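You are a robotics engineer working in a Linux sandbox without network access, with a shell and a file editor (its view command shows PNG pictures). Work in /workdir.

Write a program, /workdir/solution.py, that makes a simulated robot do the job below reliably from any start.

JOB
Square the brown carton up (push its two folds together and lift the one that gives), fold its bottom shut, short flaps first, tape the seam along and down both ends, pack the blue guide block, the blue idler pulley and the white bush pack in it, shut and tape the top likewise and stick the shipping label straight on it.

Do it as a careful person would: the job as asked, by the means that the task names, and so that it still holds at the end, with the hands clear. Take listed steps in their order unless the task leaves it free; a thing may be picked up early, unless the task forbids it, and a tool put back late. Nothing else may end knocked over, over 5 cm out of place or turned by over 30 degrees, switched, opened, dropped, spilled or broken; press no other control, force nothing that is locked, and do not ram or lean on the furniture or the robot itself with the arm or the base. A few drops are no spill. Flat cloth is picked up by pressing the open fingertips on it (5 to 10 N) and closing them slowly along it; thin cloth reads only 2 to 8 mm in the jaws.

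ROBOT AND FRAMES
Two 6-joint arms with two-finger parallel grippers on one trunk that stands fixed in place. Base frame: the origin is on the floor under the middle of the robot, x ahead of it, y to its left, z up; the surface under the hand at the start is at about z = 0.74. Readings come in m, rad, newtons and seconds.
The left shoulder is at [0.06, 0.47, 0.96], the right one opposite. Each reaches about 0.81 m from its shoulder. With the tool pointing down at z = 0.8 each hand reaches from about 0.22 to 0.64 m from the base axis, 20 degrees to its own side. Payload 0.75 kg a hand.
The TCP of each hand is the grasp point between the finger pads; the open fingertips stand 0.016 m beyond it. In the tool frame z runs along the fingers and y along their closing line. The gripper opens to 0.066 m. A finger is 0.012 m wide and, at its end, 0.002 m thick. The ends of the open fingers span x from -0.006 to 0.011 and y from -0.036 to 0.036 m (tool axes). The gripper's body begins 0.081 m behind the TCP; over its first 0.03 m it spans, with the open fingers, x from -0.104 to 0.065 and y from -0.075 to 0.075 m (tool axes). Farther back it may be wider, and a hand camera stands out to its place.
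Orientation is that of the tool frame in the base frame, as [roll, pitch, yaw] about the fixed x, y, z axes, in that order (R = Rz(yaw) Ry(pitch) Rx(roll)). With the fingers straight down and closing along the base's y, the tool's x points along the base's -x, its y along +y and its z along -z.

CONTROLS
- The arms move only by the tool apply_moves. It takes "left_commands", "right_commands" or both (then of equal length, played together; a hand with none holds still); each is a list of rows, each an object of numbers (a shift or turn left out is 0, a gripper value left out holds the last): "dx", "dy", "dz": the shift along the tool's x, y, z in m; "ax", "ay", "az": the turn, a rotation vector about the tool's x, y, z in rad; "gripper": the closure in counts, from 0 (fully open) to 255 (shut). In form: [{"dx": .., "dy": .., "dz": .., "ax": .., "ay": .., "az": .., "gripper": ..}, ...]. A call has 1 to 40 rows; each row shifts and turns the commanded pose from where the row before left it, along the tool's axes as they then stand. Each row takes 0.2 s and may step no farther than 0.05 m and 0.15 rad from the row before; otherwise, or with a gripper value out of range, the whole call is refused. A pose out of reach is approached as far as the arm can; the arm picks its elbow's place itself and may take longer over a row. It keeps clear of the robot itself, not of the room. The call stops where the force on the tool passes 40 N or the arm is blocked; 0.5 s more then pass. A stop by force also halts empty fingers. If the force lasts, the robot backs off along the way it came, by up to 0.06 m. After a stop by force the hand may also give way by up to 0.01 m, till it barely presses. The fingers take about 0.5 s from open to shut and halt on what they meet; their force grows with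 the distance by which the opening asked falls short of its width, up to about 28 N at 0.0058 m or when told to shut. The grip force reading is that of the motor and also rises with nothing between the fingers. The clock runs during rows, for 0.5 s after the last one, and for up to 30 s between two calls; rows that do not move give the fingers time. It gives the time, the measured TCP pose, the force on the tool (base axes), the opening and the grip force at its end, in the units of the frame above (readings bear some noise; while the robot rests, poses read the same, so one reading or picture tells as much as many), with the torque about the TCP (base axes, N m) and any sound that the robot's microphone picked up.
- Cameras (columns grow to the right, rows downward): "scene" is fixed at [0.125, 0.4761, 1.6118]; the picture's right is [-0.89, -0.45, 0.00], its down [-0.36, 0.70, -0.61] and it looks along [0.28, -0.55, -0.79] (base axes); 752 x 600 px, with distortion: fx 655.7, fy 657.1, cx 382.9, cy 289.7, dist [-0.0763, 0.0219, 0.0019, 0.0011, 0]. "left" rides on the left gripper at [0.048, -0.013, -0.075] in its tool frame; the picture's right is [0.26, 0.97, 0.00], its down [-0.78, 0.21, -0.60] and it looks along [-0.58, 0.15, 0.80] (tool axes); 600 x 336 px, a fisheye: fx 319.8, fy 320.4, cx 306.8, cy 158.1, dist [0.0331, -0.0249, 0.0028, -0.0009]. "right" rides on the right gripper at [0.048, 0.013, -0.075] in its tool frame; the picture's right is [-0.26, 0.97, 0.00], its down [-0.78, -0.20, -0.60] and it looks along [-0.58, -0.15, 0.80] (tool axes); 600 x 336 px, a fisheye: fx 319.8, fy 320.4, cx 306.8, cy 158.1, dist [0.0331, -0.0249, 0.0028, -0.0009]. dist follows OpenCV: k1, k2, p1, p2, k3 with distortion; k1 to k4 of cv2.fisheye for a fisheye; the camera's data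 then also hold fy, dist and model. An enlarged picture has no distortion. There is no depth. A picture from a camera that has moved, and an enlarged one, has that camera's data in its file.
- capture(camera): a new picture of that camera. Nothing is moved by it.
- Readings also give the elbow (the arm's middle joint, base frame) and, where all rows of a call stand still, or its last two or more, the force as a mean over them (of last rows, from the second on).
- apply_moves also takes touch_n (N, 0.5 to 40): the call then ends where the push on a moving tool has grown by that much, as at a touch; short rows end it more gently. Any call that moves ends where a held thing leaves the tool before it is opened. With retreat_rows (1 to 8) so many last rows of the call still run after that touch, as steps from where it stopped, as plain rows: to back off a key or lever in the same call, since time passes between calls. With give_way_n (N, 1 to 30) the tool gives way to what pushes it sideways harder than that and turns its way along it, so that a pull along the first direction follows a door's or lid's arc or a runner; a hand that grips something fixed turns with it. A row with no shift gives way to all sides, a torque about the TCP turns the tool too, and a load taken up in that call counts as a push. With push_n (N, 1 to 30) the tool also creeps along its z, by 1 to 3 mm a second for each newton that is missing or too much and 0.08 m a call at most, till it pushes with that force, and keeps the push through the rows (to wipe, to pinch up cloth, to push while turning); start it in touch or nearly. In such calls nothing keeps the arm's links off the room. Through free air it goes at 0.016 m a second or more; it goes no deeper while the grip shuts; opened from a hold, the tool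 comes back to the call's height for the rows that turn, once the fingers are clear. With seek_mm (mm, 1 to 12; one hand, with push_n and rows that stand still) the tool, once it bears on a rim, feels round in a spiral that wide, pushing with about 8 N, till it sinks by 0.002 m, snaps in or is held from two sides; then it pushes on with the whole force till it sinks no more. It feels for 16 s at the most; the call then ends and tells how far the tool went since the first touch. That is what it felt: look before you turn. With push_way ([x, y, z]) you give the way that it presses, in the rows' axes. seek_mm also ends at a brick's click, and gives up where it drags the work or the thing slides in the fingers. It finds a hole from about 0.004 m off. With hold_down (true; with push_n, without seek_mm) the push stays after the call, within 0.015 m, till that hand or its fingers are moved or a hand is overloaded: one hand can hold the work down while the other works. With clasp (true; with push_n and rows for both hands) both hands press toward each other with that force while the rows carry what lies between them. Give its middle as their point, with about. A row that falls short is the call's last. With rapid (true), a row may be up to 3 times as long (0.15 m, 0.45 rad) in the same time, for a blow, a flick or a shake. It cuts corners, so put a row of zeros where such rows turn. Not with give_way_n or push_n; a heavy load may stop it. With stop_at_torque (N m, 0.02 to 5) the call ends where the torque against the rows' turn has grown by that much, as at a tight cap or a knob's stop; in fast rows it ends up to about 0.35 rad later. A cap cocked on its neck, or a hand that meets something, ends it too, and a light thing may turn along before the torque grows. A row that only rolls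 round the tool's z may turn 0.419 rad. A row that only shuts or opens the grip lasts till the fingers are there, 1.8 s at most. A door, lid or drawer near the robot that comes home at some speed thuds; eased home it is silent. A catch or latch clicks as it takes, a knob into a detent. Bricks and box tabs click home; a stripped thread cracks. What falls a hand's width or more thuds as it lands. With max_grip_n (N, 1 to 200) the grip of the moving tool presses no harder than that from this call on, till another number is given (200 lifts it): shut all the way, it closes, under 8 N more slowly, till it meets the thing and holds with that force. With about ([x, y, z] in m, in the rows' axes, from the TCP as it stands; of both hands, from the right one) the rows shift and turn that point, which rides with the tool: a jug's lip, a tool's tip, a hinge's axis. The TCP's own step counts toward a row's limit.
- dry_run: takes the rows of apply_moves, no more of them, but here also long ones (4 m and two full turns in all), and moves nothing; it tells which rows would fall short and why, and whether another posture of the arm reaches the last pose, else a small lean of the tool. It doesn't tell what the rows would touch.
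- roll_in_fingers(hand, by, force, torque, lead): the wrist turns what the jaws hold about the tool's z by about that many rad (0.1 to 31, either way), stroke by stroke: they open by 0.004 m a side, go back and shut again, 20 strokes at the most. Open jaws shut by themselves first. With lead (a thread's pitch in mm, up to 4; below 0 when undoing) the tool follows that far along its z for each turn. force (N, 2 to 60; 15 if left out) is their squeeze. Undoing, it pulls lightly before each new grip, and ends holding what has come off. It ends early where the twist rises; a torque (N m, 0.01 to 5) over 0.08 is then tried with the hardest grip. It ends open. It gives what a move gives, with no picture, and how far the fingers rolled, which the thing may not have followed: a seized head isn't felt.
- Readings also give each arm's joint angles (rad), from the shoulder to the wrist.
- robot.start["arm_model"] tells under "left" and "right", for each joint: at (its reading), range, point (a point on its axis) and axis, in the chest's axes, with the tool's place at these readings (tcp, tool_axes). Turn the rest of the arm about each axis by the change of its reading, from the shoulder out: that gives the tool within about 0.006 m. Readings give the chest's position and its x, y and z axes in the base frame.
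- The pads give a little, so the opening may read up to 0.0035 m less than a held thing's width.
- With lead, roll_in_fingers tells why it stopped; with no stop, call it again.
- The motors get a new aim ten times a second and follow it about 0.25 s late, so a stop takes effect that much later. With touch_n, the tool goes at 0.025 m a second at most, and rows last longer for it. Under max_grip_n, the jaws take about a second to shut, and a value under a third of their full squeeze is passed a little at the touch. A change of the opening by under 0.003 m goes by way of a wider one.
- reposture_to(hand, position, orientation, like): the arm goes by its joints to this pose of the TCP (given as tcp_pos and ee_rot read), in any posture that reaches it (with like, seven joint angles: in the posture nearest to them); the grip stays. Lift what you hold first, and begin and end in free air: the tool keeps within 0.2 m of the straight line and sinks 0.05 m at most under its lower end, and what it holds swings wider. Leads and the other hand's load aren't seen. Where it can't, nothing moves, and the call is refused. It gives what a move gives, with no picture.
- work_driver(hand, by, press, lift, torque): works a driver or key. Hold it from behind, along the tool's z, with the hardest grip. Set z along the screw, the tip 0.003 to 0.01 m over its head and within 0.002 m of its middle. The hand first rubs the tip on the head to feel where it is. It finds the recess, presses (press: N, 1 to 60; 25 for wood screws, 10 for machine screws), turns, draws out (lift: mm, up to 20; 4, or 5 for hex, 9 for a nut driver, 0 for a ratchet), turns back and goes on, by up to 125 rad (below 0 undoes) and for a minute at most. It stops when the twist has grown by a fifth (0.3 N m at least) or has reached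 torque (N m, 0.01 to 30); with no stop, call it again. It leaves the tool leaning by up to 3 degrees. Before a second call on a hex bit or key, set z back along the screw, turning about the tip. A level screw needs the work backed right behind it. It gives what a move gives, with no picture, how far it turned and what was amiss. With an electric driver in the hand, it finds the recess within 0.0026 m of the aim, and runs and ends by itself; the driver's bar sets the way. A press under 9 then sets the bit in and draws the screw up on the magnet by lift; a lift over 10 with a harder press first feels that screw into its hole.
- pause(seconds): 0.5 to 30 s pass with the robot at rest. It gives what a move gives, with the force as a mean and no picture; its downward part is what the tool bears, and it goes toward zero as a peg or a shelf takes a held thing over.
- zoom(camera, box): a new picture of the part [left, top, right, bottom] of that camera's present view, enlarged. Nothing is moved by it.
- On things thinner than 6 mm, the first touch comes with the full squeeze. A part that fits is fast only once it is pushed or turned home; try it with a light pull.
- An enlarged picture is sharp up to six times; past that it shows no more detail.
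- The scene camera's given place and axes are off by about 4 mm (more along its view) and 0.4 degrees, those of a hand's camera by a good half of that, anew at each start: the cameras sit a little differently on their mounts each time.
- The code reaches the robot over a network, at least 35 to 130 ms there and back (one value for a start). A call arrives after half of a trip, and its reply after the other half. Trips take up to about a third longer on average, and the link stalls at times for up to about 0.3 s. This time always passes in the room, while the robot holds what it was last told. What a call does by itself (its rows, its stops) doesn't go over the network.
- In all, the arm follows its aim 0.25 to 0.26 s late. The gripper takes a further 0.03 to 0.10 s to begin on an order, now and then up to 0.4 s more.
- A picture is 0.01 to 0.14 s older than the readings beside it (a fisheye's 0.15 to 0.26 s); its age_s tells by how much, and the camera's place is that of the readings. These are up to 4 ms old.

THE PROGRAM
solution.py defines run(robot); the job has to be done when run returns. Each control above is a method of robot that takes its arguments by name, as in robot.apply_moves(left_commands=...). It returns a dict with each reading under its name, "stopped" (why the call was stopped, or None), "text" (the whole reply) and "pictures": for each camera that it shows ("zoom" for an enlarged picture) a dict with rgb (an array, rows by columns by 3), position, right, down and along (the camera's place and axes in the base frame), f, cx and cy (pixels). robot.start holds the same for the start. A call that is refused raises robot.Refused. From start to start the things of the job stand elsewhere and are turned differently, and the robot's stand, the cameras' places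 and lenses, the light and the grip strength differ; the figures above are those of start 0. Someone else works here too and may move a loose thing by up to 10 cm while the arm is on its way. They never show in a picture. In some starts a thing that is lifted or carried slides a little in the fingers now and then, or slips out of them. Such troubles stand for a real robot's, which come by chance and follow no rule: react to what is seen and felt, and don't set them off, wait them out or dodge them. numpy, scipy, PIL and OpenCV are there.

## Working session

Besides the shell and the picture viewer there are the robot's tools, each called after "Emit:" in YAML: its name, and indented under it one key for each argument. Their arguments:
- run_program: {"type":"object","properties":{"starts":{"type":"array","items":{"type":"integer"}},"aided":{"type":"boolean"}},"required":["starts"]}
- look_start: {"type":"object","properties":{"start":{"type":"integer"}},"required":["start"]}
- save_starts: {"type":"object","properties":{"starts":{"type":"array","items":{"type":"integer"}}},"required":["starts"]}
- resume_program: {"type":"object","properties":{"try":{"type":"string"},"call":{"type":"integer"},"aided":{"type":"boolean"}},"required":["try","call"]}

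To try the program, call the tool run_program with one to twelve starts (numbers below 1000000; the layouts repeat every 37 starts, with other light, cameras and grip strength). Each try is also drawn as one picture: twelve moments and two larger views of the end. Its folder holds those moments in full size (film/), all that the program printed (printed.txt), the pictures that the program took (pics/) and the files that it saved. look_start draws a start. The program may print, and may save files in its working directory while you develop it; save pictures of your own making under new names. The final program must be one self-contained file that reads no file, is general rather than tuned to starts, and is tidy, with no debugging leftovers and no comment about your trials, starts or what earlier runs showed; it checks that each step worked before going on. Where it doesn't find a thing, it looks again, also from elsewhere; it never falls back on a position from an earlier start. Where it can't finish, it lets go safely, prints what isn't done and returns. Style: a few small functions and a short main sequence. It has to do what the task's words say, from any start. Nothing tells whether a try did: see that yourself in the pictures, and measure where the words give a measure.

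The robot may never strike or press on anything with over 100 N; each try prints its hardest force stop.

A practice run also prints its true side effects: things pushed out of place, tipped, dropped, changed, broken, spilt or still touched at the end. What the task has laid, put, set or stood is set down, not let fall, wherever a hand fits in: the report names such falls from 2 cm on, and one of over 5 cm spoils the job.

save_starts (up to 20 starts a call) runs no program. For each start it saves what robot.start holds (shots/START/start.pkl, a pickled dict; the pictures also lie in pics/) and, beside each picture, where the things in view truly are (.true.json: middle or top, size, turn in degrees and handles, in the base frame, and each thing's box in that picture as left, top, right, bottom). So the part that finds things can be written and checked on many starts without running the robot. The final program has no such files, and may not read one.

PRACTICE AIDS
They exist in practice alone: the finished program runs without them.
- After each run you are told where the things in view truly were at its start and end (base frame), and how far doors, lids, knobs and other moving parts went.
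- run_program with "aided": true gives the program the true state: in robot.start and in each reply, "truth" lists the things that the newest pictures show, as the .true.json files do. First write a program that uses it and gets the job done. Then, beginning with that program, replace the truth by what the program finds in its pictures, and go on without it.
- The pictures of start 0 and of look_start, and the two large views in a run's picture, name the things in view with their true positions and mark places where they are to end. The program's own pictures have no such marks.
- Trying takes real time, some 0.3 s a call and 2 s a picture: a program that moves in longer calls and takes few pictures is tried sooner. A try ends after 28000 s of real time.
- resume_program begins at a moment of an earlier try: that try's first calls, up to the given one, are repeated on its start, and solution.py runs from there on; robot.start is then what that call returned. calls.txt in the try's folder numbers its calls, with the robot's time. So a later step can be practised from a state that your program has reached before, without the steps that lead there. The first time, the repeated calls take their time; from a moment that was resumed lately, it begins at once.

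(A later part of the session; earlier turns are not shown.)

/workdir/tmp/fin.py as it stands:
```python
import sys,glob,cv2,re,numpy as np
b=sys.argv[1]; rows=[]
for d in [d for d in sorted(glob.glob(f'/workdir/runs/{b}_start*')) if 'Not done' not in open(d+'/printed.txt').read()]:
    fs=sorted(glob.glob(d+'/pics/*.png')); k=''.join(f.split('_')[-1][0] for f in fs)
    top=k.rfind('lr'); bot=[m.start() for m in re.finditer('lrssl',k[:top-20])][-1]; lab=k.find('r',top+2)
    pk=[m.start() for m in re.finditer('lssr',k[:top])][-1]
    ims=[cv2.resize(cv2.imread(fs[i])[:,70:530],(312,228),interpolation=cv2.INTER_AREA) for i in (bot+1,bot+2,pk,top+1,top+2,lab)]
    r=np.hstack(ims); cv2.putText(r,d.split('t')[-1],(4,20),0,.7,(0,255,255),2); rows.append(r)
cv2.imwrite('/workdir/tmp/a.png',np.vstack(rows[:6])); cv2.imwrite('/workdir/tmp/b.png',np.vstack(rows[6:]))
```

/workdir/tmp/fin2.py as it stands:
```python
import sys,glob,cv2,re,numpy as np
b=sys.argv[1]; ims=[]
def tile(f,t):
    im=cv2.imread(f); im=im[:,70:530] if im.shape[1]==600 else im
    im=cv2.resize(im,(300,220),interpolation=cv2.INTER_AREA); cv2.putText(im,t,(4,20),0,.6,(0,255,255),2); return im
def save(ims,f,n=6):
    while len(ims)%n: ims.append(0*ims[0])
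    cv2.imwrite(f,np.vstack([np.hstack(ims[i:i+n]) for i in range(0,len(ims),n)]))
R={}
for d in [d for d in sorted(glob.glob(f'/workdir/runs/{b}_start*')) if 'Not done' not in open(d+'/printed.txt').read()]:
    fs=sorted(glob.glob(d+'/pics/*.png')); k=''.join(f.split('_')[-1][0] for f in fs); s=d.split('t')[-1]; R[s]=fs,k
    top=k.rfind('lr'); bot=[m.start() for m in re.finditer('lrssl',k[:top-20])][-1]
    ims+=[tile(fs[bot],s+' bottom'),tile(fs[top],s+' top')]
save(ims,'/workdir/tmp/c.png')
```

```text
truly, parts that move: brown carton back bottom flap turns from 90 (shut) to 0 (open) degrees: 0 at the start, 0 to 90.6 on the way, 90 at the end; brown carton back wall turns from 90 (shut) to 0 (open) degrees: 178 at the start, 45 to 178 on the way, 90.5 at the end; brown carton front bottom flap turns from 90 (shut) to 0 (open) degrees: 0 at the start, 0 to 90.6 on the way, 90 at the end; brown carton left bottom flap turns from 90 (shut) to 0 (open) degrees: 0 at the start, 0 to 151 on the way, 89.8 at the end; brown carton right bottom flap turns from 90 (shut) to 0 (open) degrees: -0 at the start, -0 to 155.6 on the way, 89.7 at the end; brown carton left wall turns from 90 (shut) to 0 (open) degrees: 2 at the start, 2 to 135 on the way, 89.5 at the end; brown carton right wall turns from 90 (shut) to 0 (open) degrees: 2 at the start, 2 to 135 on the way, 89.5 at the end; brown carton back top flap turns from 90 (shut) to 0 (open) degrees: 0 at the start, -1.6 to 90.4 on the way, 90.1 at the end

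start 232: the program ran to its end; ended at 1293 s after 533 calls; force stops 0; side effects: none; picture: runs/145_start232/film.png
truly, at the start (base frame, m): brown carton middle [0.463, -0.055, 0.742], turned -71.0 degrees; blue guide block middle [0.474, 0.188, 0.754], turned -166.0 degrees; brown carton inside top [0.421, -0.07, 0.828], turned -71.0 degrees; blue idler pulley middle [0.444, 0.338, 0.753], turned -171.0 degrees; white bush pack middle [0.34, 0.189, 0.755], turned 127.0 degrees; shipping label middle [0.634, 0.123, 0.815], turned -105.0 degrees; brown carton left bottom flap middle [0.367, -0.051, 0.749], turned to 0.0 degrees (shut 90.0, open 0.0); brown carton front bottom flap middle [0.374, -0.086, 0.742], turned to 0.0 degrees (shut 90.0, open 0.0); brown carton left wall middle [0.452, -0.022, 0.749], turned to 2.0 degrees (shut 90.0, open 0.0); brown carton back bottom flap middle [0.429, -0.246, 0.752], turned to 0.0 degrees (shut 90.0, open 0.0); brown carton back wall middle [0.518, -0.216, 0.752], turned to 178.0 degrees (shut 90.0, open 0.0); brown carton left top flap middle [0.537, 0.007, 0.749], turned to 0.0 degrees (shut 90.0, open 0.0); brown carton front top flap middle [0.552, -0.025, 0.742], turned to 0.0 degrees (shut 90.0, open 0.0); brown carton back top flap middle [0.607, -0.186, 0.752], turned to 0.0 degrees (shut 90.0, open 0.0); label feeder middle [0.659, 0.116, 0.777], turned -105.0 degrees
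truly, at the end (base frame, m): brown carton middle [0.46, -0.108, 0.792], turned -52.0 degrees; shipping label middle [0.426, -0.142, 0.845], turned -144.0 degrees; brown carton right top flap middle [0.44, -0.226, 0.839], turned to 90.0 degrees (shut 90.0, open 0.0); brown carton back top flap middle [0.359, -0.192, 0.843], turned to 90.0 degrees (shut 90.0, open 0.0); brown carton right wall middle [0.467, -0.259, 0.792], turned to 88.8 degrees (shut 90.0, open 0.0); brown carton back wall middle [0.325, -0.218, 0.792], turned to 91.2 degrees (shut 90.0, open 0.0); brown carton front top flap middle [0.426, -0.135, 0.843], turned to 90.3 degrees (shut 90.0, open 0.0); red tape gun middle [0.611, -0.468, 0.769], turned -5.0 degrees; brown carton left top flap middle [0.344, -0.101, 0.838], turned to 91.9 degrees (shut 90.0, open 0.0)
truly, parts that move: brown carton left bottom flap turns from 90 (shut) to 0 (open) degrees: 0 at the start, 0 to 150.4 on the way, 89.7 at the end; brown carton front bottom flap turns from 90 (shut) to 0 (open) degrees: 0 at the start, 0 to 90.3 on the way, 90 at the end; brown carton left wall turns from 90 (shut) to 0 (open) degrees: 2 at the start, 2 to 135 on the way, 88.8 at the end; brown carton back bottom flap turns from 90 (shut) to 0 (open) degrees: 0 at the start, 0 to 90.4 on the way, 90 at the end; brown carton back wall turns from 90 (shut) to 0 (open) degrees: 178 at the start, 45 to 178 on the way, 91.2 at the end; brown carton left top flap turns from 90 (shut) to 0 (open) degrees: 0 at the start, 0 to 150.9 on the way, 91.9 at the end; brown carton front top flap turns from 90 (shut) to 0 (open) degrees: 0 at the start, 0 to 90.4 on the way, 90.3 at the end; brown carton back top flap turns from 90 (shut) to 0 (open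) degrees: 0 at the start, -1.7 to 90.3 on the way, 90 at the end

start 233: the program ran to its end; ended at 1268 s after 498 calls; force stops 0; side effects: none; picture: runs/145_start233/film.png
truly, at the start (base frame, m): brown carton middle [0.42, -0.165, 0.742], turned -90.0 degrees; blue guide block middle [0.381, 0.054, 0.754], turned 40.0 degrees; brown carton inside top [0.375, -0.165, 0.828], turned -90.0 degrees; blue idler pulley middle [0.453, 0.199, 0.753], turned 148.0 degrees; white bush pack middle [0.311, 0.226, 0.755], turned 125.0 degrees; shipping label middle [0.535, 0.07, 0.815], turned -90.0 degrees; brown carton left wall middle [0.42, -0.13, 0.749], turned to 2.0 degrees (shut 90.0, open 0.0); brown carton left bottom flap middle [0.33, -0.13, 0.749], turned to 0.0 degrees (shut 90.0, open 0.0); brown carton front bottom flap middle [0.326, -0.165, 0.742], turned to 0.0 degrees (shut 90.0, open 0.0); label feeder middle [0.561, 0.07, 0.777], turned -90.0 degrees; brown carton left top flap middle [0.51, -0.13, 0.749], turned to 0.0 degrees (shut 90.0, open 0.0); brown carton front top flap middle [0.514, -0.165, 0.742], turned to 0.0 degrees (shut 90.0, open 0.0); brown carton back wall middle [0.42, -0.335, 0.752], turned to 178.0 degrees (shut 90.0, open 0.0); brown carton back bottom flap middle [0.326, -0.335, 0.752], turned to 0.0 degrees (shut 90.0, open 0.0); brown carton right wall middle [0.42, -0.37, 0.745], turned to 2.0 degrees (shut 90.0, open 0.0); brown carton right bottom flap middle [0.33, -0.37, 0.745], turned to -0.0 degrees (shut 90.0, open 0.0)
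truly, at the end (base frame, m): brown carton middle [0.471, -0.111, 0.792], turned -53.0 degrees; shipping label middle [0.439, -0.134, 0.845], turned -142.0 degrees; red tape gun middle [0.439, -0.597, 0.769], turned 14.0 degrees; brown carton right top flap middle [0.451, -0.228, 0.839], turned to 90.0 degrees (shut 90.0, open 0.0); brown carton back top flap middle [0.37, -0.193, 0.843], turned to 90.0 degrees (shut 90.0, open 0.0); brown carton right wall middle [0.477, -0.262, 0.792], turned to 88.8 degrees (shut 90.0, open 0.0); brown carton back wall middle [0.335, -0.219, 0.792], turned to 91.2 degrees (shut 90.0, open 0.0); brown carton front top flap middle [0.437, -0.138, 0.843], turned to 90.3 degrees (shut 90.0, open 0.0); brown carton left top flap middle [0.356, -0.102, 0.838], turned to 91.9 degrees (shut 90.0, open 0.0)
truly, parts that move: brown carton left wall turns from 90 (shut) to 0 (open) degrees: 2 at the start, 2 to 135 on the way, 88.8 at the end; brown carton left bottom flap turns from 90 (shut) to 0 (open) degrees: 0 at the start, 0 to 151.2 on the way, 89.7 at the end; brown carton front bottom flap turns from 90 (shut) to 0 (open) degrees: 0 at the start, 0 to 90.4 on the way, 90 at the end; brown carton left top flap turns from 90 (shut) to 0 (open) degrees: 0 at the start, 0 to 150.8 on the way, 91.9 at the end; brown carton front top flap turns from 90 (shut) to 0 (open) degrees: 0 at the start, -0.3 to 90.4 on the way, 90.3 at the end; brown carton back wall turns from 90 (shut) to 0 (open) degrees: 178 at the start, 45 to 178 on the way, 91.2 at the end; brown carton back bottom flap turns from 90 (shut) to 0 (open) degrees: 0 at the start, 0 to 90.6 on the way, 90 at the end; brown carton right wall turns from 90 (shut) to 0 (open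) degrees: 2 at the start, 2 to 135 on the way, 88.8 at the end

start 234: the program ran to its end; ended at 1159 s after 487 calls; force stops 0; side effects: none; picture: runs/145_start234/film.png
truly, at the start (base frame, m): brown carton middle [0.419, -0.089, 0.742], turned -67.0 degrees; blue guide block middle [0.339, 0.104, 0.754], turned -111.0 degrees; brown carton inside top [0.378, -0.107, 0.828], turned -67.0 degrees; blue idler pulley middle [0.307, 0.222, 0.753], turned -176.0 degrees; white bush pack middle [0.421, 0.218, 0.755], turned 84.0 degrees; shipping label middle [0.609, 0.112, 0.815], turned -72.0 degrees; brown carton left bottom flap middle [0.323, -0.092, 0.749], turned to 0.0 degrees (shut 90.0, open 0.0); brown carton front bottom flap middle [0.333, -0.126, 0.742], turned to 0.0 degrees (shut 90.0, open 0.0); brown carton left wall middle [0.405, -0.057, 0.749], turned to 2.0 degrees (shut 90.0, open 0.0); brown carton left top flap middle [0.488, -0.022, 0.749], turned to 0.0 degrees (shut 90.0, open 0.0); brown carton back bottom flap middle [0.399, -0.282, 0.752], turned to 0.0 degrees (shut 90.0, open 0.0); label feeder middle [0.634, 0.12, 0.777], turned -72.0 degrees; brown carton back wall middle [0.486, -0.246, 0.752], turned to 178.0 degrees (shut 90.0, open 0.0); brown carton front top flap middle [0.506, -0.053, 0.742], turned to 0.0 degrees (shut 90.0, open 0.0); brown carton back top flap middle [0.572, -0.209, 0.752], turned to 0.0 degrees (shut 90.0, open 0.0)
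truly, at the end (base frame, m): brown carton middle [0.455, -0.107, 0.792], turned -52.0 degrees; shipping label middle [0.421, -0.14, 0.845], turned -142.0 degrees; red tape gun middle [0.454, -0.501, 0.769], turned 29.0 degrees; brown carton right top flap middle [0.436, -0.226, 0.838], turned to 91.9 degrees (shut 90.0, open 0.0); brown carton back top flap middle [0.356, -0.193, 0.843], turned to 90.1 degrees (shut 90.0, open 0.0); brown carton back wall middle [0.322, -0.219, 0.792], turned to 92.2 degrees (shut 90.0, open 0.0); brown carton right wall middle [0.463, -0.259, 0.792], turned to 87.8 degrees (shut 90.0, open 0.0); brown carton front top flap middle [0.421, -0.134, 0.843], turned to 90.3 degrees (shut 90.0, open 0.0); brown carton left top flap middle [0.341, -0.1, 0.838], turned to 91.8 degrees (shut 90.0, open 0.0)
truly, parts that move: brown carton left bottom flap turns from 90 (shut) to 0 (open) degrees: 0 at the start, 0 to 149.6 on the way, 89.7 at the end; brown carton front bottom flap turns from 90 (shut) to 0 (open) degrees: 0 at the start, 0 to 90.3 on the way, 90 at the end; brown carton left wall turns from 90 (shut) to 0 (open) degrees: 2 at the start, 2 to 135 on the way, 87.8 at the end; brown carton left top flap turns from 90 (shut) to 0 (open) degrees: 0 at the start, 0 to 150.6 on the way, 91.8 at the end; brown carton back bottom flap turns from 90 (shut) to 0 (open) degrees: 0 at the start, 0 to 90.4 on the way, 90 at the end; brown carton back wall turns from 90 (shut) to 0 (open) degrees: 178 at the start, 45 to 178 on the way, 92.2 at the end; brown carton front top flap turns from 90 (shut) to 0 (open) degrees: 0 at the start, 0 to 90.3 on the way, 90.3 at the end; brown carton back top flap turns from 90 (shut) to 0 (open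) degrees: 0 at the start, -1.5 to 90.4 on the way, 90.1 at the end

start 235: the program ran to its end; ended at 1775 s after 726 calls; force stops 0; side effects: none; picture: runs/145_start235/film.png
truly, at the start (base frame, m): brown carton middle [0.354, -0.172, 0.742], turned 7.0 degrees; blue guide block middle [0.335, 0.077, 0.754], turned 50.0 degrees; brown carton inside top [0.359, -0.217, 0.828], turned 7.0 degrees; blue idler pulley middle [0.42, 0.301, 0.753], turned 165.0 degrees; white bush pack middle [0.368, 0.185, 0.755], turned 169.0 degrees; shipping label middle [0.546, 0.1, 0.815], turned -70.0 degrees; brown carton left wall middle [0.319, -0.176, 0.749], turned to 2.0 degrees (shut 90.0, open 0.0); brown carton left bottom flap middle [0.33, -0.266, 0.749], turned to 0.0 degrees (shut 90.0, open 0.0); brown carton front bottom flap middle [0.365, -0.265, 0.742], turned to 0.0 degrees (shut 90.0, open 0.0); brown carton left top flap middle [0.309, -0.087, 0.749], turned to 0.0 degrees (shut 90.0, open 0.0); brown carton front top flap middle [0.343, -0.079, 0.742], turned to 0.0 degrees (shut 90.0, open 0.0); brown carton back wall middle [0.523, -0.152, 0.752], turned to 178.0 degrees (shut 90.0, open 0.0); brown carton back bottom flap middle [0.534, -0.245, 0.752], turned to 0.0 degrees (shut 90.0, open 0.0); brown carton back top flap middle [0.512, -0.059, 0.752], turned to 0.0 degrees (shut 90.0, open 0.0); red tape gun middle [0.413, -0.453, 0.769], turned 17.0 degrees; label feeder middle [0.571, 0.109, 0.777], turned -70.0 degrees
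truly, at the end (base frame, m): brown carton middle [0.47, -0.116, 0.792], turned -52.0 degrees; shipping label middle [0.438, -0.15, 0.845], turned -142.0 degrees; red tape gun middle [0.413, -0.452, 0.769], turned 17.0 degrees; brown carton right top flap middle [0.451, -0.234, 0.839], turned to 90.1 degrees (shut 90.0, open 0.0); brown carton back top flap middle [0.369, -0.199, 0.843], turned to 90.0 degrees (shut 90.0, open 0.0); brown carton back wall middle [0.335, -0.226, 0.792], turned to 91.1 degrees (shut 90.0, open 0.0); brown carton right wall middle [0.478, -0.267, 0.792], turned to 88.9 degrees (shut 90.0, open 0.0); brown carton front top flap middle [0.436, -0.143, 0.843], turned to 90.3 degrees (shut 90.0, open 0.0); brown carton back bottom flap middle [0.369, -0.199, 0.742], turned to 90.0 degrees (shut 90.0, open 0.0); brown carton left top flap middle [0.354, -0.109, 0.838], turned to 91.3 degrees (shut 90.0, open 0.0)
truly, parts that move: brown carton left wall turns from 90 (shut) to 0 (open) degrees: 2 at the start, 2 to 135 on the way, 88.9 at the end; brown carton left bottom flap turns from 90 (shut) to 0 (open) degrees: 0 at the start, 0 to 149.3 on the way, 89.7 at the end; brown carton front bottom flap turns from 90 (shut) to 0 (open) degrees: 0 at the start, 0 to 90.3 on the way, 90 at the end; brown carton left top flap turns from 90 (shut) to 0 (open) degrees: 0 at the start, 0 to 149.8 on the way, 91.3 at the end; brown carton front top flap turns from 90 (shut) to 0 (open) degrees: 0 at the start, -0.3 to 90.4 on the way, 90.3 at the end; brown carton back wall turns from 90 (shut) to 0 (open) degrees: 178 at the start, 45 to 178 on the way, 91.1 at the end; brown carton back bottom flap turns from 90 (shut) to 0 (open) degrees: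 0 at the start, 0 to 90.4 on the way, 90 at the end; brown carton back top flap turns from 90 (shut) to 0 (open) degrees: 0 at the start, -0.5 to 90.3 on the way, 90 at the end

start 236: the program ran to its end; ended at 1243 s after 519 calls; force stops 1, the hardest at 40 N; side effects: none; picture: runs/145_start236/film.png
truly, at the start (base frame, m): brown carton middle [0.42, -0.065, 0.742], turned -90.0 degrees; blue guide block middle [0.345, 0.125, 0.754], turned -87.0 degrees; brown carton inside top [0.375, -0.065, 0.828], turned -90.0 degrees; blue idler pulley middle [0.286, 0.278, 0.753], turned -169.0 degrees; white bush pack middle [0.446, 0.267, 0.755], turned -21.0 degrees; shipping label middle [0.535, 0.17, 0.815], turned -90.0 degrees; brown carton left bottom flap middle [0.33, -0.03, 0.749], turned to 0.0 degrees (shut 90.0, open 0.0); brown carton front bottom flap middle [0.326, -0.065, 0.742], turned to 0.0 degrees (shut 90.0, open 0.0); brown carton left wall middle [0.42, -0.03, 0.749], turned to 2.0 degrees (shut 90.0, open 0.0); brown carton back bottom flap middle [0.326, -0.235, 0.752], turned to 0.0 degrees (shut 90.0, open 0.0); brown carton back wall middle [0.42, -0.235, 0.752], turned to 178.0 degrees (shut 90.0, open 0.0); brown carton left top flap middle [0.51, -0.03, 0.749], turned to 0.0 degrees (shut 90.0, open 0.0); brown carton front top flap middle [0.514, -0.065, 0.742], turned to 0.0 degrees (shut 90.0, open 0.0); label feeder middle [0.561, 0.17, 0.777], turned -90.0 degrees; brown carton right bottom flap middle [0.33, -0.27, 0.745], turned to -0.0 degrees (shut 90.0, open 0.0); brown carton right wall middle [0.42, -0.27, 0.745], turned to 2.0 degrees (shut 90.0, open 0.0)
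truly, at the end (base frame, m): brown carton middle [0.462, -0.1, 0.792], turned -51.0 degrees; shipping label middle [0.426, -0.126, 0.845], turned -142.0 degrees; red tape gun middle [0.451, -0.488, 0.769], turned 9.0 degrees; brown carton right top flap middle [0.445, -0.217, 0.839], turned to 90.0 degrees (shut 90.0, open 0.0); brown carton back top flap middle [0.363, -0.184, 0.843], turned to 90.1 degrees (shut 90.0, open 0.0); brown carton back wall middle [0.329, -0.212, 0.792], turned to 91.2 degrees (shut 90.0, open 0.0); brown carton right wall middle [0.472, -0.25, 0.792], turned to 88.8 degrees (shut 90.0, open 0.0); brown carton front top flap middle [0.429, -0.127, 0.843], turned to 90.3 degrees (shut 90.0, open 0.0); brown carton left top flap middle [0.347, -0.094, 0.838], turned to 92.0 degrees (shut 90.0, open 0.0)
truly, parts that move: brown carton left bottom flap turns from 90 (shut) to 0 (open) degrees: 0 at the start, 0 to 150.8 on the way, 89.8 at the end; brown carton front bottom flap turns from 90 (shut) to 0 (open) degrees: 0 at the start, 0 to 90.3 on the way, 90 at the end; brown carton left wall turns from 90 (shut) to 0 (open) degrees: 2 at the start, 2 to 135 on the way, 88.8 at the end; brown carton back bottom flap turns from 90 (shut) to 0 (open) degrees: 0 at the start, 0 to 90.5 on the way, 90 at the end; brown carton back wall turns from 90 (shut) to 0 (open) degrees: 178 at the start, 45 to 178 on the way, 91.2 at the end; brown carton left top flap turns from 90 (shut) to 0 (open) degrees: 0 at the start, 0 to 150.8 on the way, 92 at the end; brown carton front top flap turns from 90 (shut) to 0 (open) degrees: 0 at the start, 0 to 90.4 on the way, 90.3 at the end; brown carton right bottom flap turns from 90 (shut) to 0 (open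) degrees: -0 at the start, -0 to 155.9 on the way, 89.7 at the end
```

```bash
cd /workdir; for d in runs/145_start*; do echo -n "${d##*t} "; ls $d/pics/*.png | xargs -n1 basename | sed 's/.*_\(.\).*/\1/' | tr -d '\n'; echo; cut -c1-150 $d/printed.txt; done; python3 tmp/fin.py 145; python3 tmp/fin2.py 145; grep -v "apply_moves$\|pause$\|capture$" runs/145_start{228,236}/calls.txt | head -20; grep -n "mean(\|median(" src/*.py
```

```text
219 lrssssllllllrrrrrrssslssssrslslsssslsssrrrssssslssrssssssrlrslrsslsslslsslsllsslsllsslssrssssssrlrslrslsrrrr
226 lrssssllllllrrrrrrssslssssrsrrrrssssslssrssssssrlrslrsslsslslsslslsslslsslslslsslssrssssssrlrslrslsrrrr
227 lrssssllllllrrrrrrssslsssslllrsrslsssrrrssssslssrssssssrlrslrsslsslslsslslsslslsslssrssssssrlrslrslsrrrr
228 lrssssllllllrrrrrrssslssssrslsssslsssrrrssssslssrssssssrlrsrrrsrrsrrsrrrslrsslsslslsslslsslslsslssrssssssrlrslrslsrrrr
229 lrssssllllllrrrrrrssslssssrslsssslsssrrrssssslssrssssssrlrslrsslsslsllsslsllsslsllsslssrssssssrlrslrslsrrrr
230 lrssssllllllrrrrrrssslssssrslsssslsssrrrssssslssrssssssrlrslrsslsslslsslslsslslsslssrssssssrlrslrslsrrrr
numpy/_core/fromnumeric.py:3860: RuntimeWarning: Mean o
  return _methods._mean(a, axis=axis, dtype=dtype,
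numpy/_core/_methods.py:144: RuntimeWarning: invalid va
  ret = ret.dtype.type(ret / rcount)
231 lrssssllllllrrrrrrssslssssrslslsssslsssrrrssssslssrssssssrlrslrsslsslsllsslsllsslsllsslssrssssssrlrslrslsrrrr
232 lrssssllllllrrrrrrssslssssrsrslsssslsssrrrssssssslssrssssssrlrslrsslsslslsslslsslslsslssrssssssrlrslrslsrrrr
233 lrssssllllllrrrrrrssslssssrslsssrrrssssslssrsssssrssrlrslrsslsslsllsslsllsslsllsslssrssssssrlrslrslsrrrr
234 lrssssllllllrrrrrrssslssssrslsssrrrssssssslssrssssssrlrslrsslsslslsslslsslslsslssrssssssrlrslrslsrrrr
235 lrssssllllllrrrrrrssslslsssrsrslsssslslslsrrrssssssslsrsrsrsrsrsrsrsrrlrsrlrsrsllslslsllslslsllslslsllsrslsrsrsrsrsrssrsrlrslrlrslrlrssrlrsllssrrrrr
236 lrssssllllllrrrrrrssslssssrslsssrrrrssssslssrssssssrlrrrrslrsslsslslsslsllsslsllsslssrssssssrlrslrslsrrrr
runs/145_start228/calls.txt:141 256.6 s reposture_to
runs/145_start228/calls.txt:153 290.6 s reposture_to
runs/145_start228/calls.txt:161 307.5 s reposture_to
runs/145_start228/calls.txt:168 331.6 s reposture_to
runs/145_start228/calls.txt:323 730.9 s reposture_to
runs/145_start228/calls.txt:331 762.6 s reposture_to
runs/145_start228/calls.txt:448 1034.5 s reposture_to
runs/145_start228/calls.txt:455 1057.0 s reposture_to
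runs/145_start228/calls.txt:462 1069.0 s reposture_to
runs/145_start228/calls.txt:469 1091.3 s reposture_to
runs/145_start228/calls.txt:530 1243.4 s reposture_to
runs/145_start228/calls.txt:539 1268.8 s reposture_to
runs/145_start228/calls.txt:546 1295.9 s reposture_to
runs/145_start228/calls.txt:547 1297.3 s reposture_to
runs/145_start236/calls.txt:128 236.5 s reposture_to
runs/145_start236/calls.txt:140 270.5 s reposture_to
runs/145_start236/calls.txt:148 287.6 s reposture_to
runs/145_start236/calls.txt:155 313.4 s reposture_to
runs/145_start236/calls.txt:265 614.2 s reposture_to
runs/145_start236/calls.txt:274 647.8 s reposture_to
src/b_vision.py:77:    plain = (np.abs(yellow - np.median(yellow)) < 0.15) & (light > 3.3)
src/b_vision.py:79:    return vec(np.median(warm[brown]), np.percentile(yellow[brown], 33))
src/b_vision.py:87:    light = light - np.median(light[brown & (np.abs(yellow) < 0.04)])
src/b_vision.py:171:    centre = place.at(z=thing.corners[:, 2].mean())
src/c_bench.py:18:    bones, points = arm.skeleton(joints)[0], np.vstack([points, points.mean(axis=0)])
src/c_bench.py:90:        middle = points.mean(axis=0)
src/c_bench.py:175:    return np.percentile(np.abs(misses(scaled)), 75) < 0.0016 and np.percentile([good.mean() for good, _ in sightings], 25) > 0.25
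src/c_bench.py:183:                                  key=lambda turned: view.sample("light", turned.to_world(slots)).mean(axis=1).min())
src/c_bench.py:194:    bench.tints[arm.name] += vec(np.median(warm[plain]), np.median(yellow[plain]))
src/h_tape.py:38:        return view.sample("tape", place.to_world(shifts[:, None] + patch)).mean(axis=1)
src/h_tape.py:113:    return np.mean(tape_signs(view, place, alongs, heights) > 1) > 0.7
src/h_tape.py:121:            and signs.min() > np.median(signs) / 2)Traceback (most recent call last):
  File "/workdir/tmp/fin.py", line 5, in <module>
    top=k.rfind('lr'); bot=[m.start() for m in re.finditer('lrssl',k[:top-20])][-1]; lab=k.find('r',top+2)
                           ~~~~~~~~~~~~~~~~~~~~~~~~~~~~~~~~~~~~~~~~~~~~~~~~~~~~^^^^
IndexError: list index out of range
Traceback (most recent call last):
  File "/workdir/tmp/fin2.py", line 12, in <module>
    top=k.rfind('lr'); bot=[m.start() for m in re.finditer('lrssl',k[:top-20])][-1]
                           ~~~~~~~~~~~~~~~~~~~~~~~~~~~~~~~~~~~~~~~~~~~~~~~~~~~~^^^^
IndexError: list index out of range
```

View /workdir/tmp/a.png

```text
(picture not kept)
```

View /workdir/tmp/b.png

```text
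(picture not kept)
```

View /workdir/tmp/c.png

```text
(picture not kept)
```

```bash
cd /workdir && rm -f tmp/[abcd].png && sed -i "s/if 'Not done' not in/if '235' not in d and 'Not done' not in/" tmp/fin.py tmp/fin2.py && python3 tmp/fin.py 145; python3 tmp/fin2.py 145; cd runs/145_start235/pics && python3 - <<'E'
import glob,cv2,numpy as np
def tile(f,t):
    im=cv2.imread(f); im=im[:,70:530] if im.shape[1]==600 else im
    im=cv2.resize(im,(300,220),interpolation=cv2.INTER_AREA); cv2.putText(im,t,(4,20),0,.6,(0,255,255),2); return im
def save(ims,f,n=6):
    while len(ims)%n: ims.append(0*ims[0])
    cv2.imwrite(f,np.vstack([np.hstack(ims[i:i+n]) for i in range(0,len(ims),n)]))
ims=[]
for s,pat,offs in (('235','rrlrsrlrsrsll',(4,6,7)),('235','llsrslsrsrsrs',(1,)),('235','rlrslrlrslrlrssrlrsllssrrrrr',(2,3,4,5,6,7,9,10,11,12,16,17,23)),('228','rlrsrrrsrrsrrsrrrslrssl',(2,3,4,6,7,9,10,12,13,16,17)),('236','rlrrrrslrssl',(1,2,3,4,5,6))):
    fs=sorted(glob.glob(f'/workdir/runs/145_start{s}/pics/*.png')); k=''.join(f.split('_')[-1][0] for f in fs); i=k.rfind(pat); assert i>0,pat
    ims+=[tile(fs[i+o],s+' '+fs[i+o].split('/')[-1][:5]) for o in offs]
save(ims,'/workdir/tmp/d.png')
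E
cat /workdir/src/h_tape.py
```

```text
# ------------------------------------------------------------------ taping

ROLLER_RADIUS, HANDLE_END = 0.013, vec(-0.18, -0.027, 0.029)
SHOWN = -0.135, 0.045, 95
TAPE_LEG = np.linspace(0.005, 0.045, 12)


def rolling(hold, place, top, along, up, slant, forwards=0, down=0):
    """The gun with its roller by the seam, slanted up from the seam's direction and pressed on."""
    axes = place.axes @ turn(X, slant) @ np.column_stack([-Y, Z, -X])
    return gun_pose(hold, place.at(0, along, top + up), axes, place.axes @ (0, forwards, -down))


def tape_ways(hold, place, top):
    """For the right end, the top and the left end: the gun's way there, its way along, and which way it presses."""
    edge, lift = HALF_LENGTH + CARD, ROLLER_RADIUS
    end = edge + lift
    faces = (([(-end - 0.03, 0.02, 148), (-end - 0.02, -0.042, 148), (-end, -0.042, 148, 8)],
              [(-end, 0.008, 150, 8), (-end, 0.034, 145, 4)], Y),
             ([(-0.1, 0.03, 115), (-0.1, lift, 98, 0, 11)], [(-0.04, lift, 88, 0, 11)], -Z),
             ([], [(edge, lift, 80, 0, 11)], -Z),
             ([(end + 0.004, lift, 60), (end + 0.002, -0.01, 38), (end - 0.006, -0.014, 33, -8)],
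              [(end - 0.006, -0.068, 33, -8), (end + 0.02, -0.065, 35), (end + 0.07, -0.05, 60), (end + 0.1, 0, 80)], -Y))
    return [([rolling(hold, place, top, *stage) for stage in there], [rolling(hold, place, top, *stage) for stage in along],
             place.axes @ way) for there, along, way in faces]


def pressing_top(arm, place, top, x, y, swing, gap, force):
    """Waypoints that bring the fingertips down on the shut carton."""
    down = Pose(place.at(x, y, top + 0.006), arm.radial(place.at(), 48 + min(swing, 0) / 3, swing), gap, -force * Z, speed=SLOW)
    return within_reach(arm, [down.slack(0.09 * Z), down.slack(0.05 * Z), down.but(0.02 * Z), down])


def seen_hold(bench, place, top):
    """How the gun lies in the right hand, from where the left camera sees its roller over the seam; or None."""
    def taped(across, low, high):
        patch = cuboid(across, [SHOWN[0]], top + SHOWN[1] + np.arange(low, high, 0.002))
        return view.sample("tape", place.to_world(shifts[:, None] + patch)).mean(axis=1)

    view = bench.look(bench.left)
    shifts = cuboid(np.arange(-0.05, 0.05, 0.001), [0], np.arange(-0.03, 0.03, 0.002))
    band, flank = np.arange(-0.022, 0.023, 0.002), np.arange(0.025, 0.032, 0.002)
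    merit = taped(band, -0.01, 0.02) - taped([*flank, *-flank], -0.01, 0.02) - taped(band, -0.022, -0.013)
    if merit.max() < 0.4:
        return None
    across, _, up = shifts[merit.argmax()] - (bench.right.pose.tip - bench.right.aim.tip) @ place.axes
    droop = rotation(-Y * across / (ROLLER - HANDLE_END)[0])
    return Pose(HANDLE_END + droop @ (GUN_HOLD.tip - HANDLE_END) + up * X, droop @ GUN_HOLD.axes)


def roll_tape(bench, faces, aside):
    """Roll the gun over the faces unless it snags or is lost; the left hand steps aside for it half way."""
    left, right = bench.arms

    def follows(way):
        return bench.move({right: way}) and has_gun(right) and (right.aim.tip - right.pose.tip) @ faces[0][2] < 0.03

    for there, along, push in faces:
        if there:
            right.trim = ZERO
            if not follows(there):
                return
        else:
            bench.move({left: aside})
        bench.bear(right, push)
        if not follows(along):
            return


def run_tape(bench, place, top):
    left, right = bench.arms
    beside, shown = rolling(GUN_HOLD, place, top, -0.19, 0.07, 90), rolling(GUN_HOLD, place, top, *SHOWN)
    astride = pressing_top(left, place, top, 0, 0.07, 15, OPEN, 11)
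    aside = pressing_top(left, place, top, 0.065, 0.02, -25, SHUT, 13)
    take_gun(bench)
    bench.travel({left: astride + aside}, TABLE + top + 0.11)
    bench.move({left: astride})
    bench.travel({right: sum((there + along for there, along, _ in tape_ways(GUN_HOLD, place, top)), [beside, shown])}, TABLE)
    bench.move({right: [shown]})
    hold = has_gun(right) and seen_hold(bench, place, top)
    if hold:
        roll_tape(bench, tape_ways(hold, place, top), [astride[1], astride[1].but(gap=SHUT), *aside[1:]])
    above = rolling(GUN_HOLD, place, top, np.clip(place.to_local(right.aim.tip)[1], -0.18, 0.18), 0.07, 90)
    bench.move({right: [above.but(place.axes @ (-0.02, 0, 0))]})
    bench.move({left: [left.aim.slack(0.05 * Z), aside[0].but(place.axes @ (0.1, 0.04, 0), speed=FAST)]})
    bench.fold_up(left)
    bench.move({right: [beside.but(speed=0.12)]})


def view_of_end(bench, arm, place, height):
    """A view of the carton's end wall on the arm's side, at this height."""
    target = place.at(0, arm.side * HALF_LENGTH, height)
    for out, up, across, roll in itertools.product((0.14, 0.1), (0.15, 0.2, 0.26), (0, -0.06, -0.12, 0.06), (0, 40, -40, 90, -90)):
        pose = eye_pose(arm, target + place.axes @ (across, arm.side * out, up), target, roll)
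        if pose.tip[2] > bench.headroom - 0.01 and arm.reaches(pose):
            bench.travel({arm: [pose]}, HIGH)
            view = bench.look(arm)
            bench.fold_up(arm)
            return view
    raise Failed("the end of the carton cannot be looked at")


def tape_signs(view, place, alongs, heights):
    """How much warmer in colour, or more glossy, the middle of a face is than the card to both sides; over 1 on tape."""
    def excess(tone):
        values = view.sample(tone, place.to_world(cuboid((-0.012, 0.012, -0.05, 0.05), alongs, heights))).reshape(2, 2, -1)
        return values[0].max(axis=0) - values[1].max(axis=0)

    return np.maximum(excess("warm") / 0.08, excess("light") / 0.15)


def shows_tape(view, place, alongs, heights):
    return np.mean(tape_signs(view, place, alongs, heights) > 1) > 0.7


def is_taped(bench, arm, place, top, leg):
    """Whether tape runs along the arm's half of the seam and, without a gap, this far down that end."""
    view, end = view_of_end(bench, arm, place, top - 0.03), arm.side * (HALF_LENGTH + CARD)
    signs = tape_signs(view, place, [end], top - np.arange(0.02, leg, 0.001))
    return (shows_tape(view, place, np.linspace(end / 3, end, 16), [top]) and shows_tape(view, place, [end], top - TAPE_LEG)
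            and signs.min() > np.median(signs) / 2)


def tape_seam(bench, top):
    place = placed(bench, STATION, top, LONG_IN)
    for leg in 0.046, 0.043, 0.035, 0.03, 0.025, 0.025:
        run_tape(bench, place, top)
        accomplish(bench, "park the tape gun", put_gun, GUN_PARK)
        place = placed(bench, STATION, top, FLAPS_DOWN)
        if all(is_taped(bench, arm, place, top, leg) for arm in bench.arms):
            return
    raise Failed("the tape does not stick")
```

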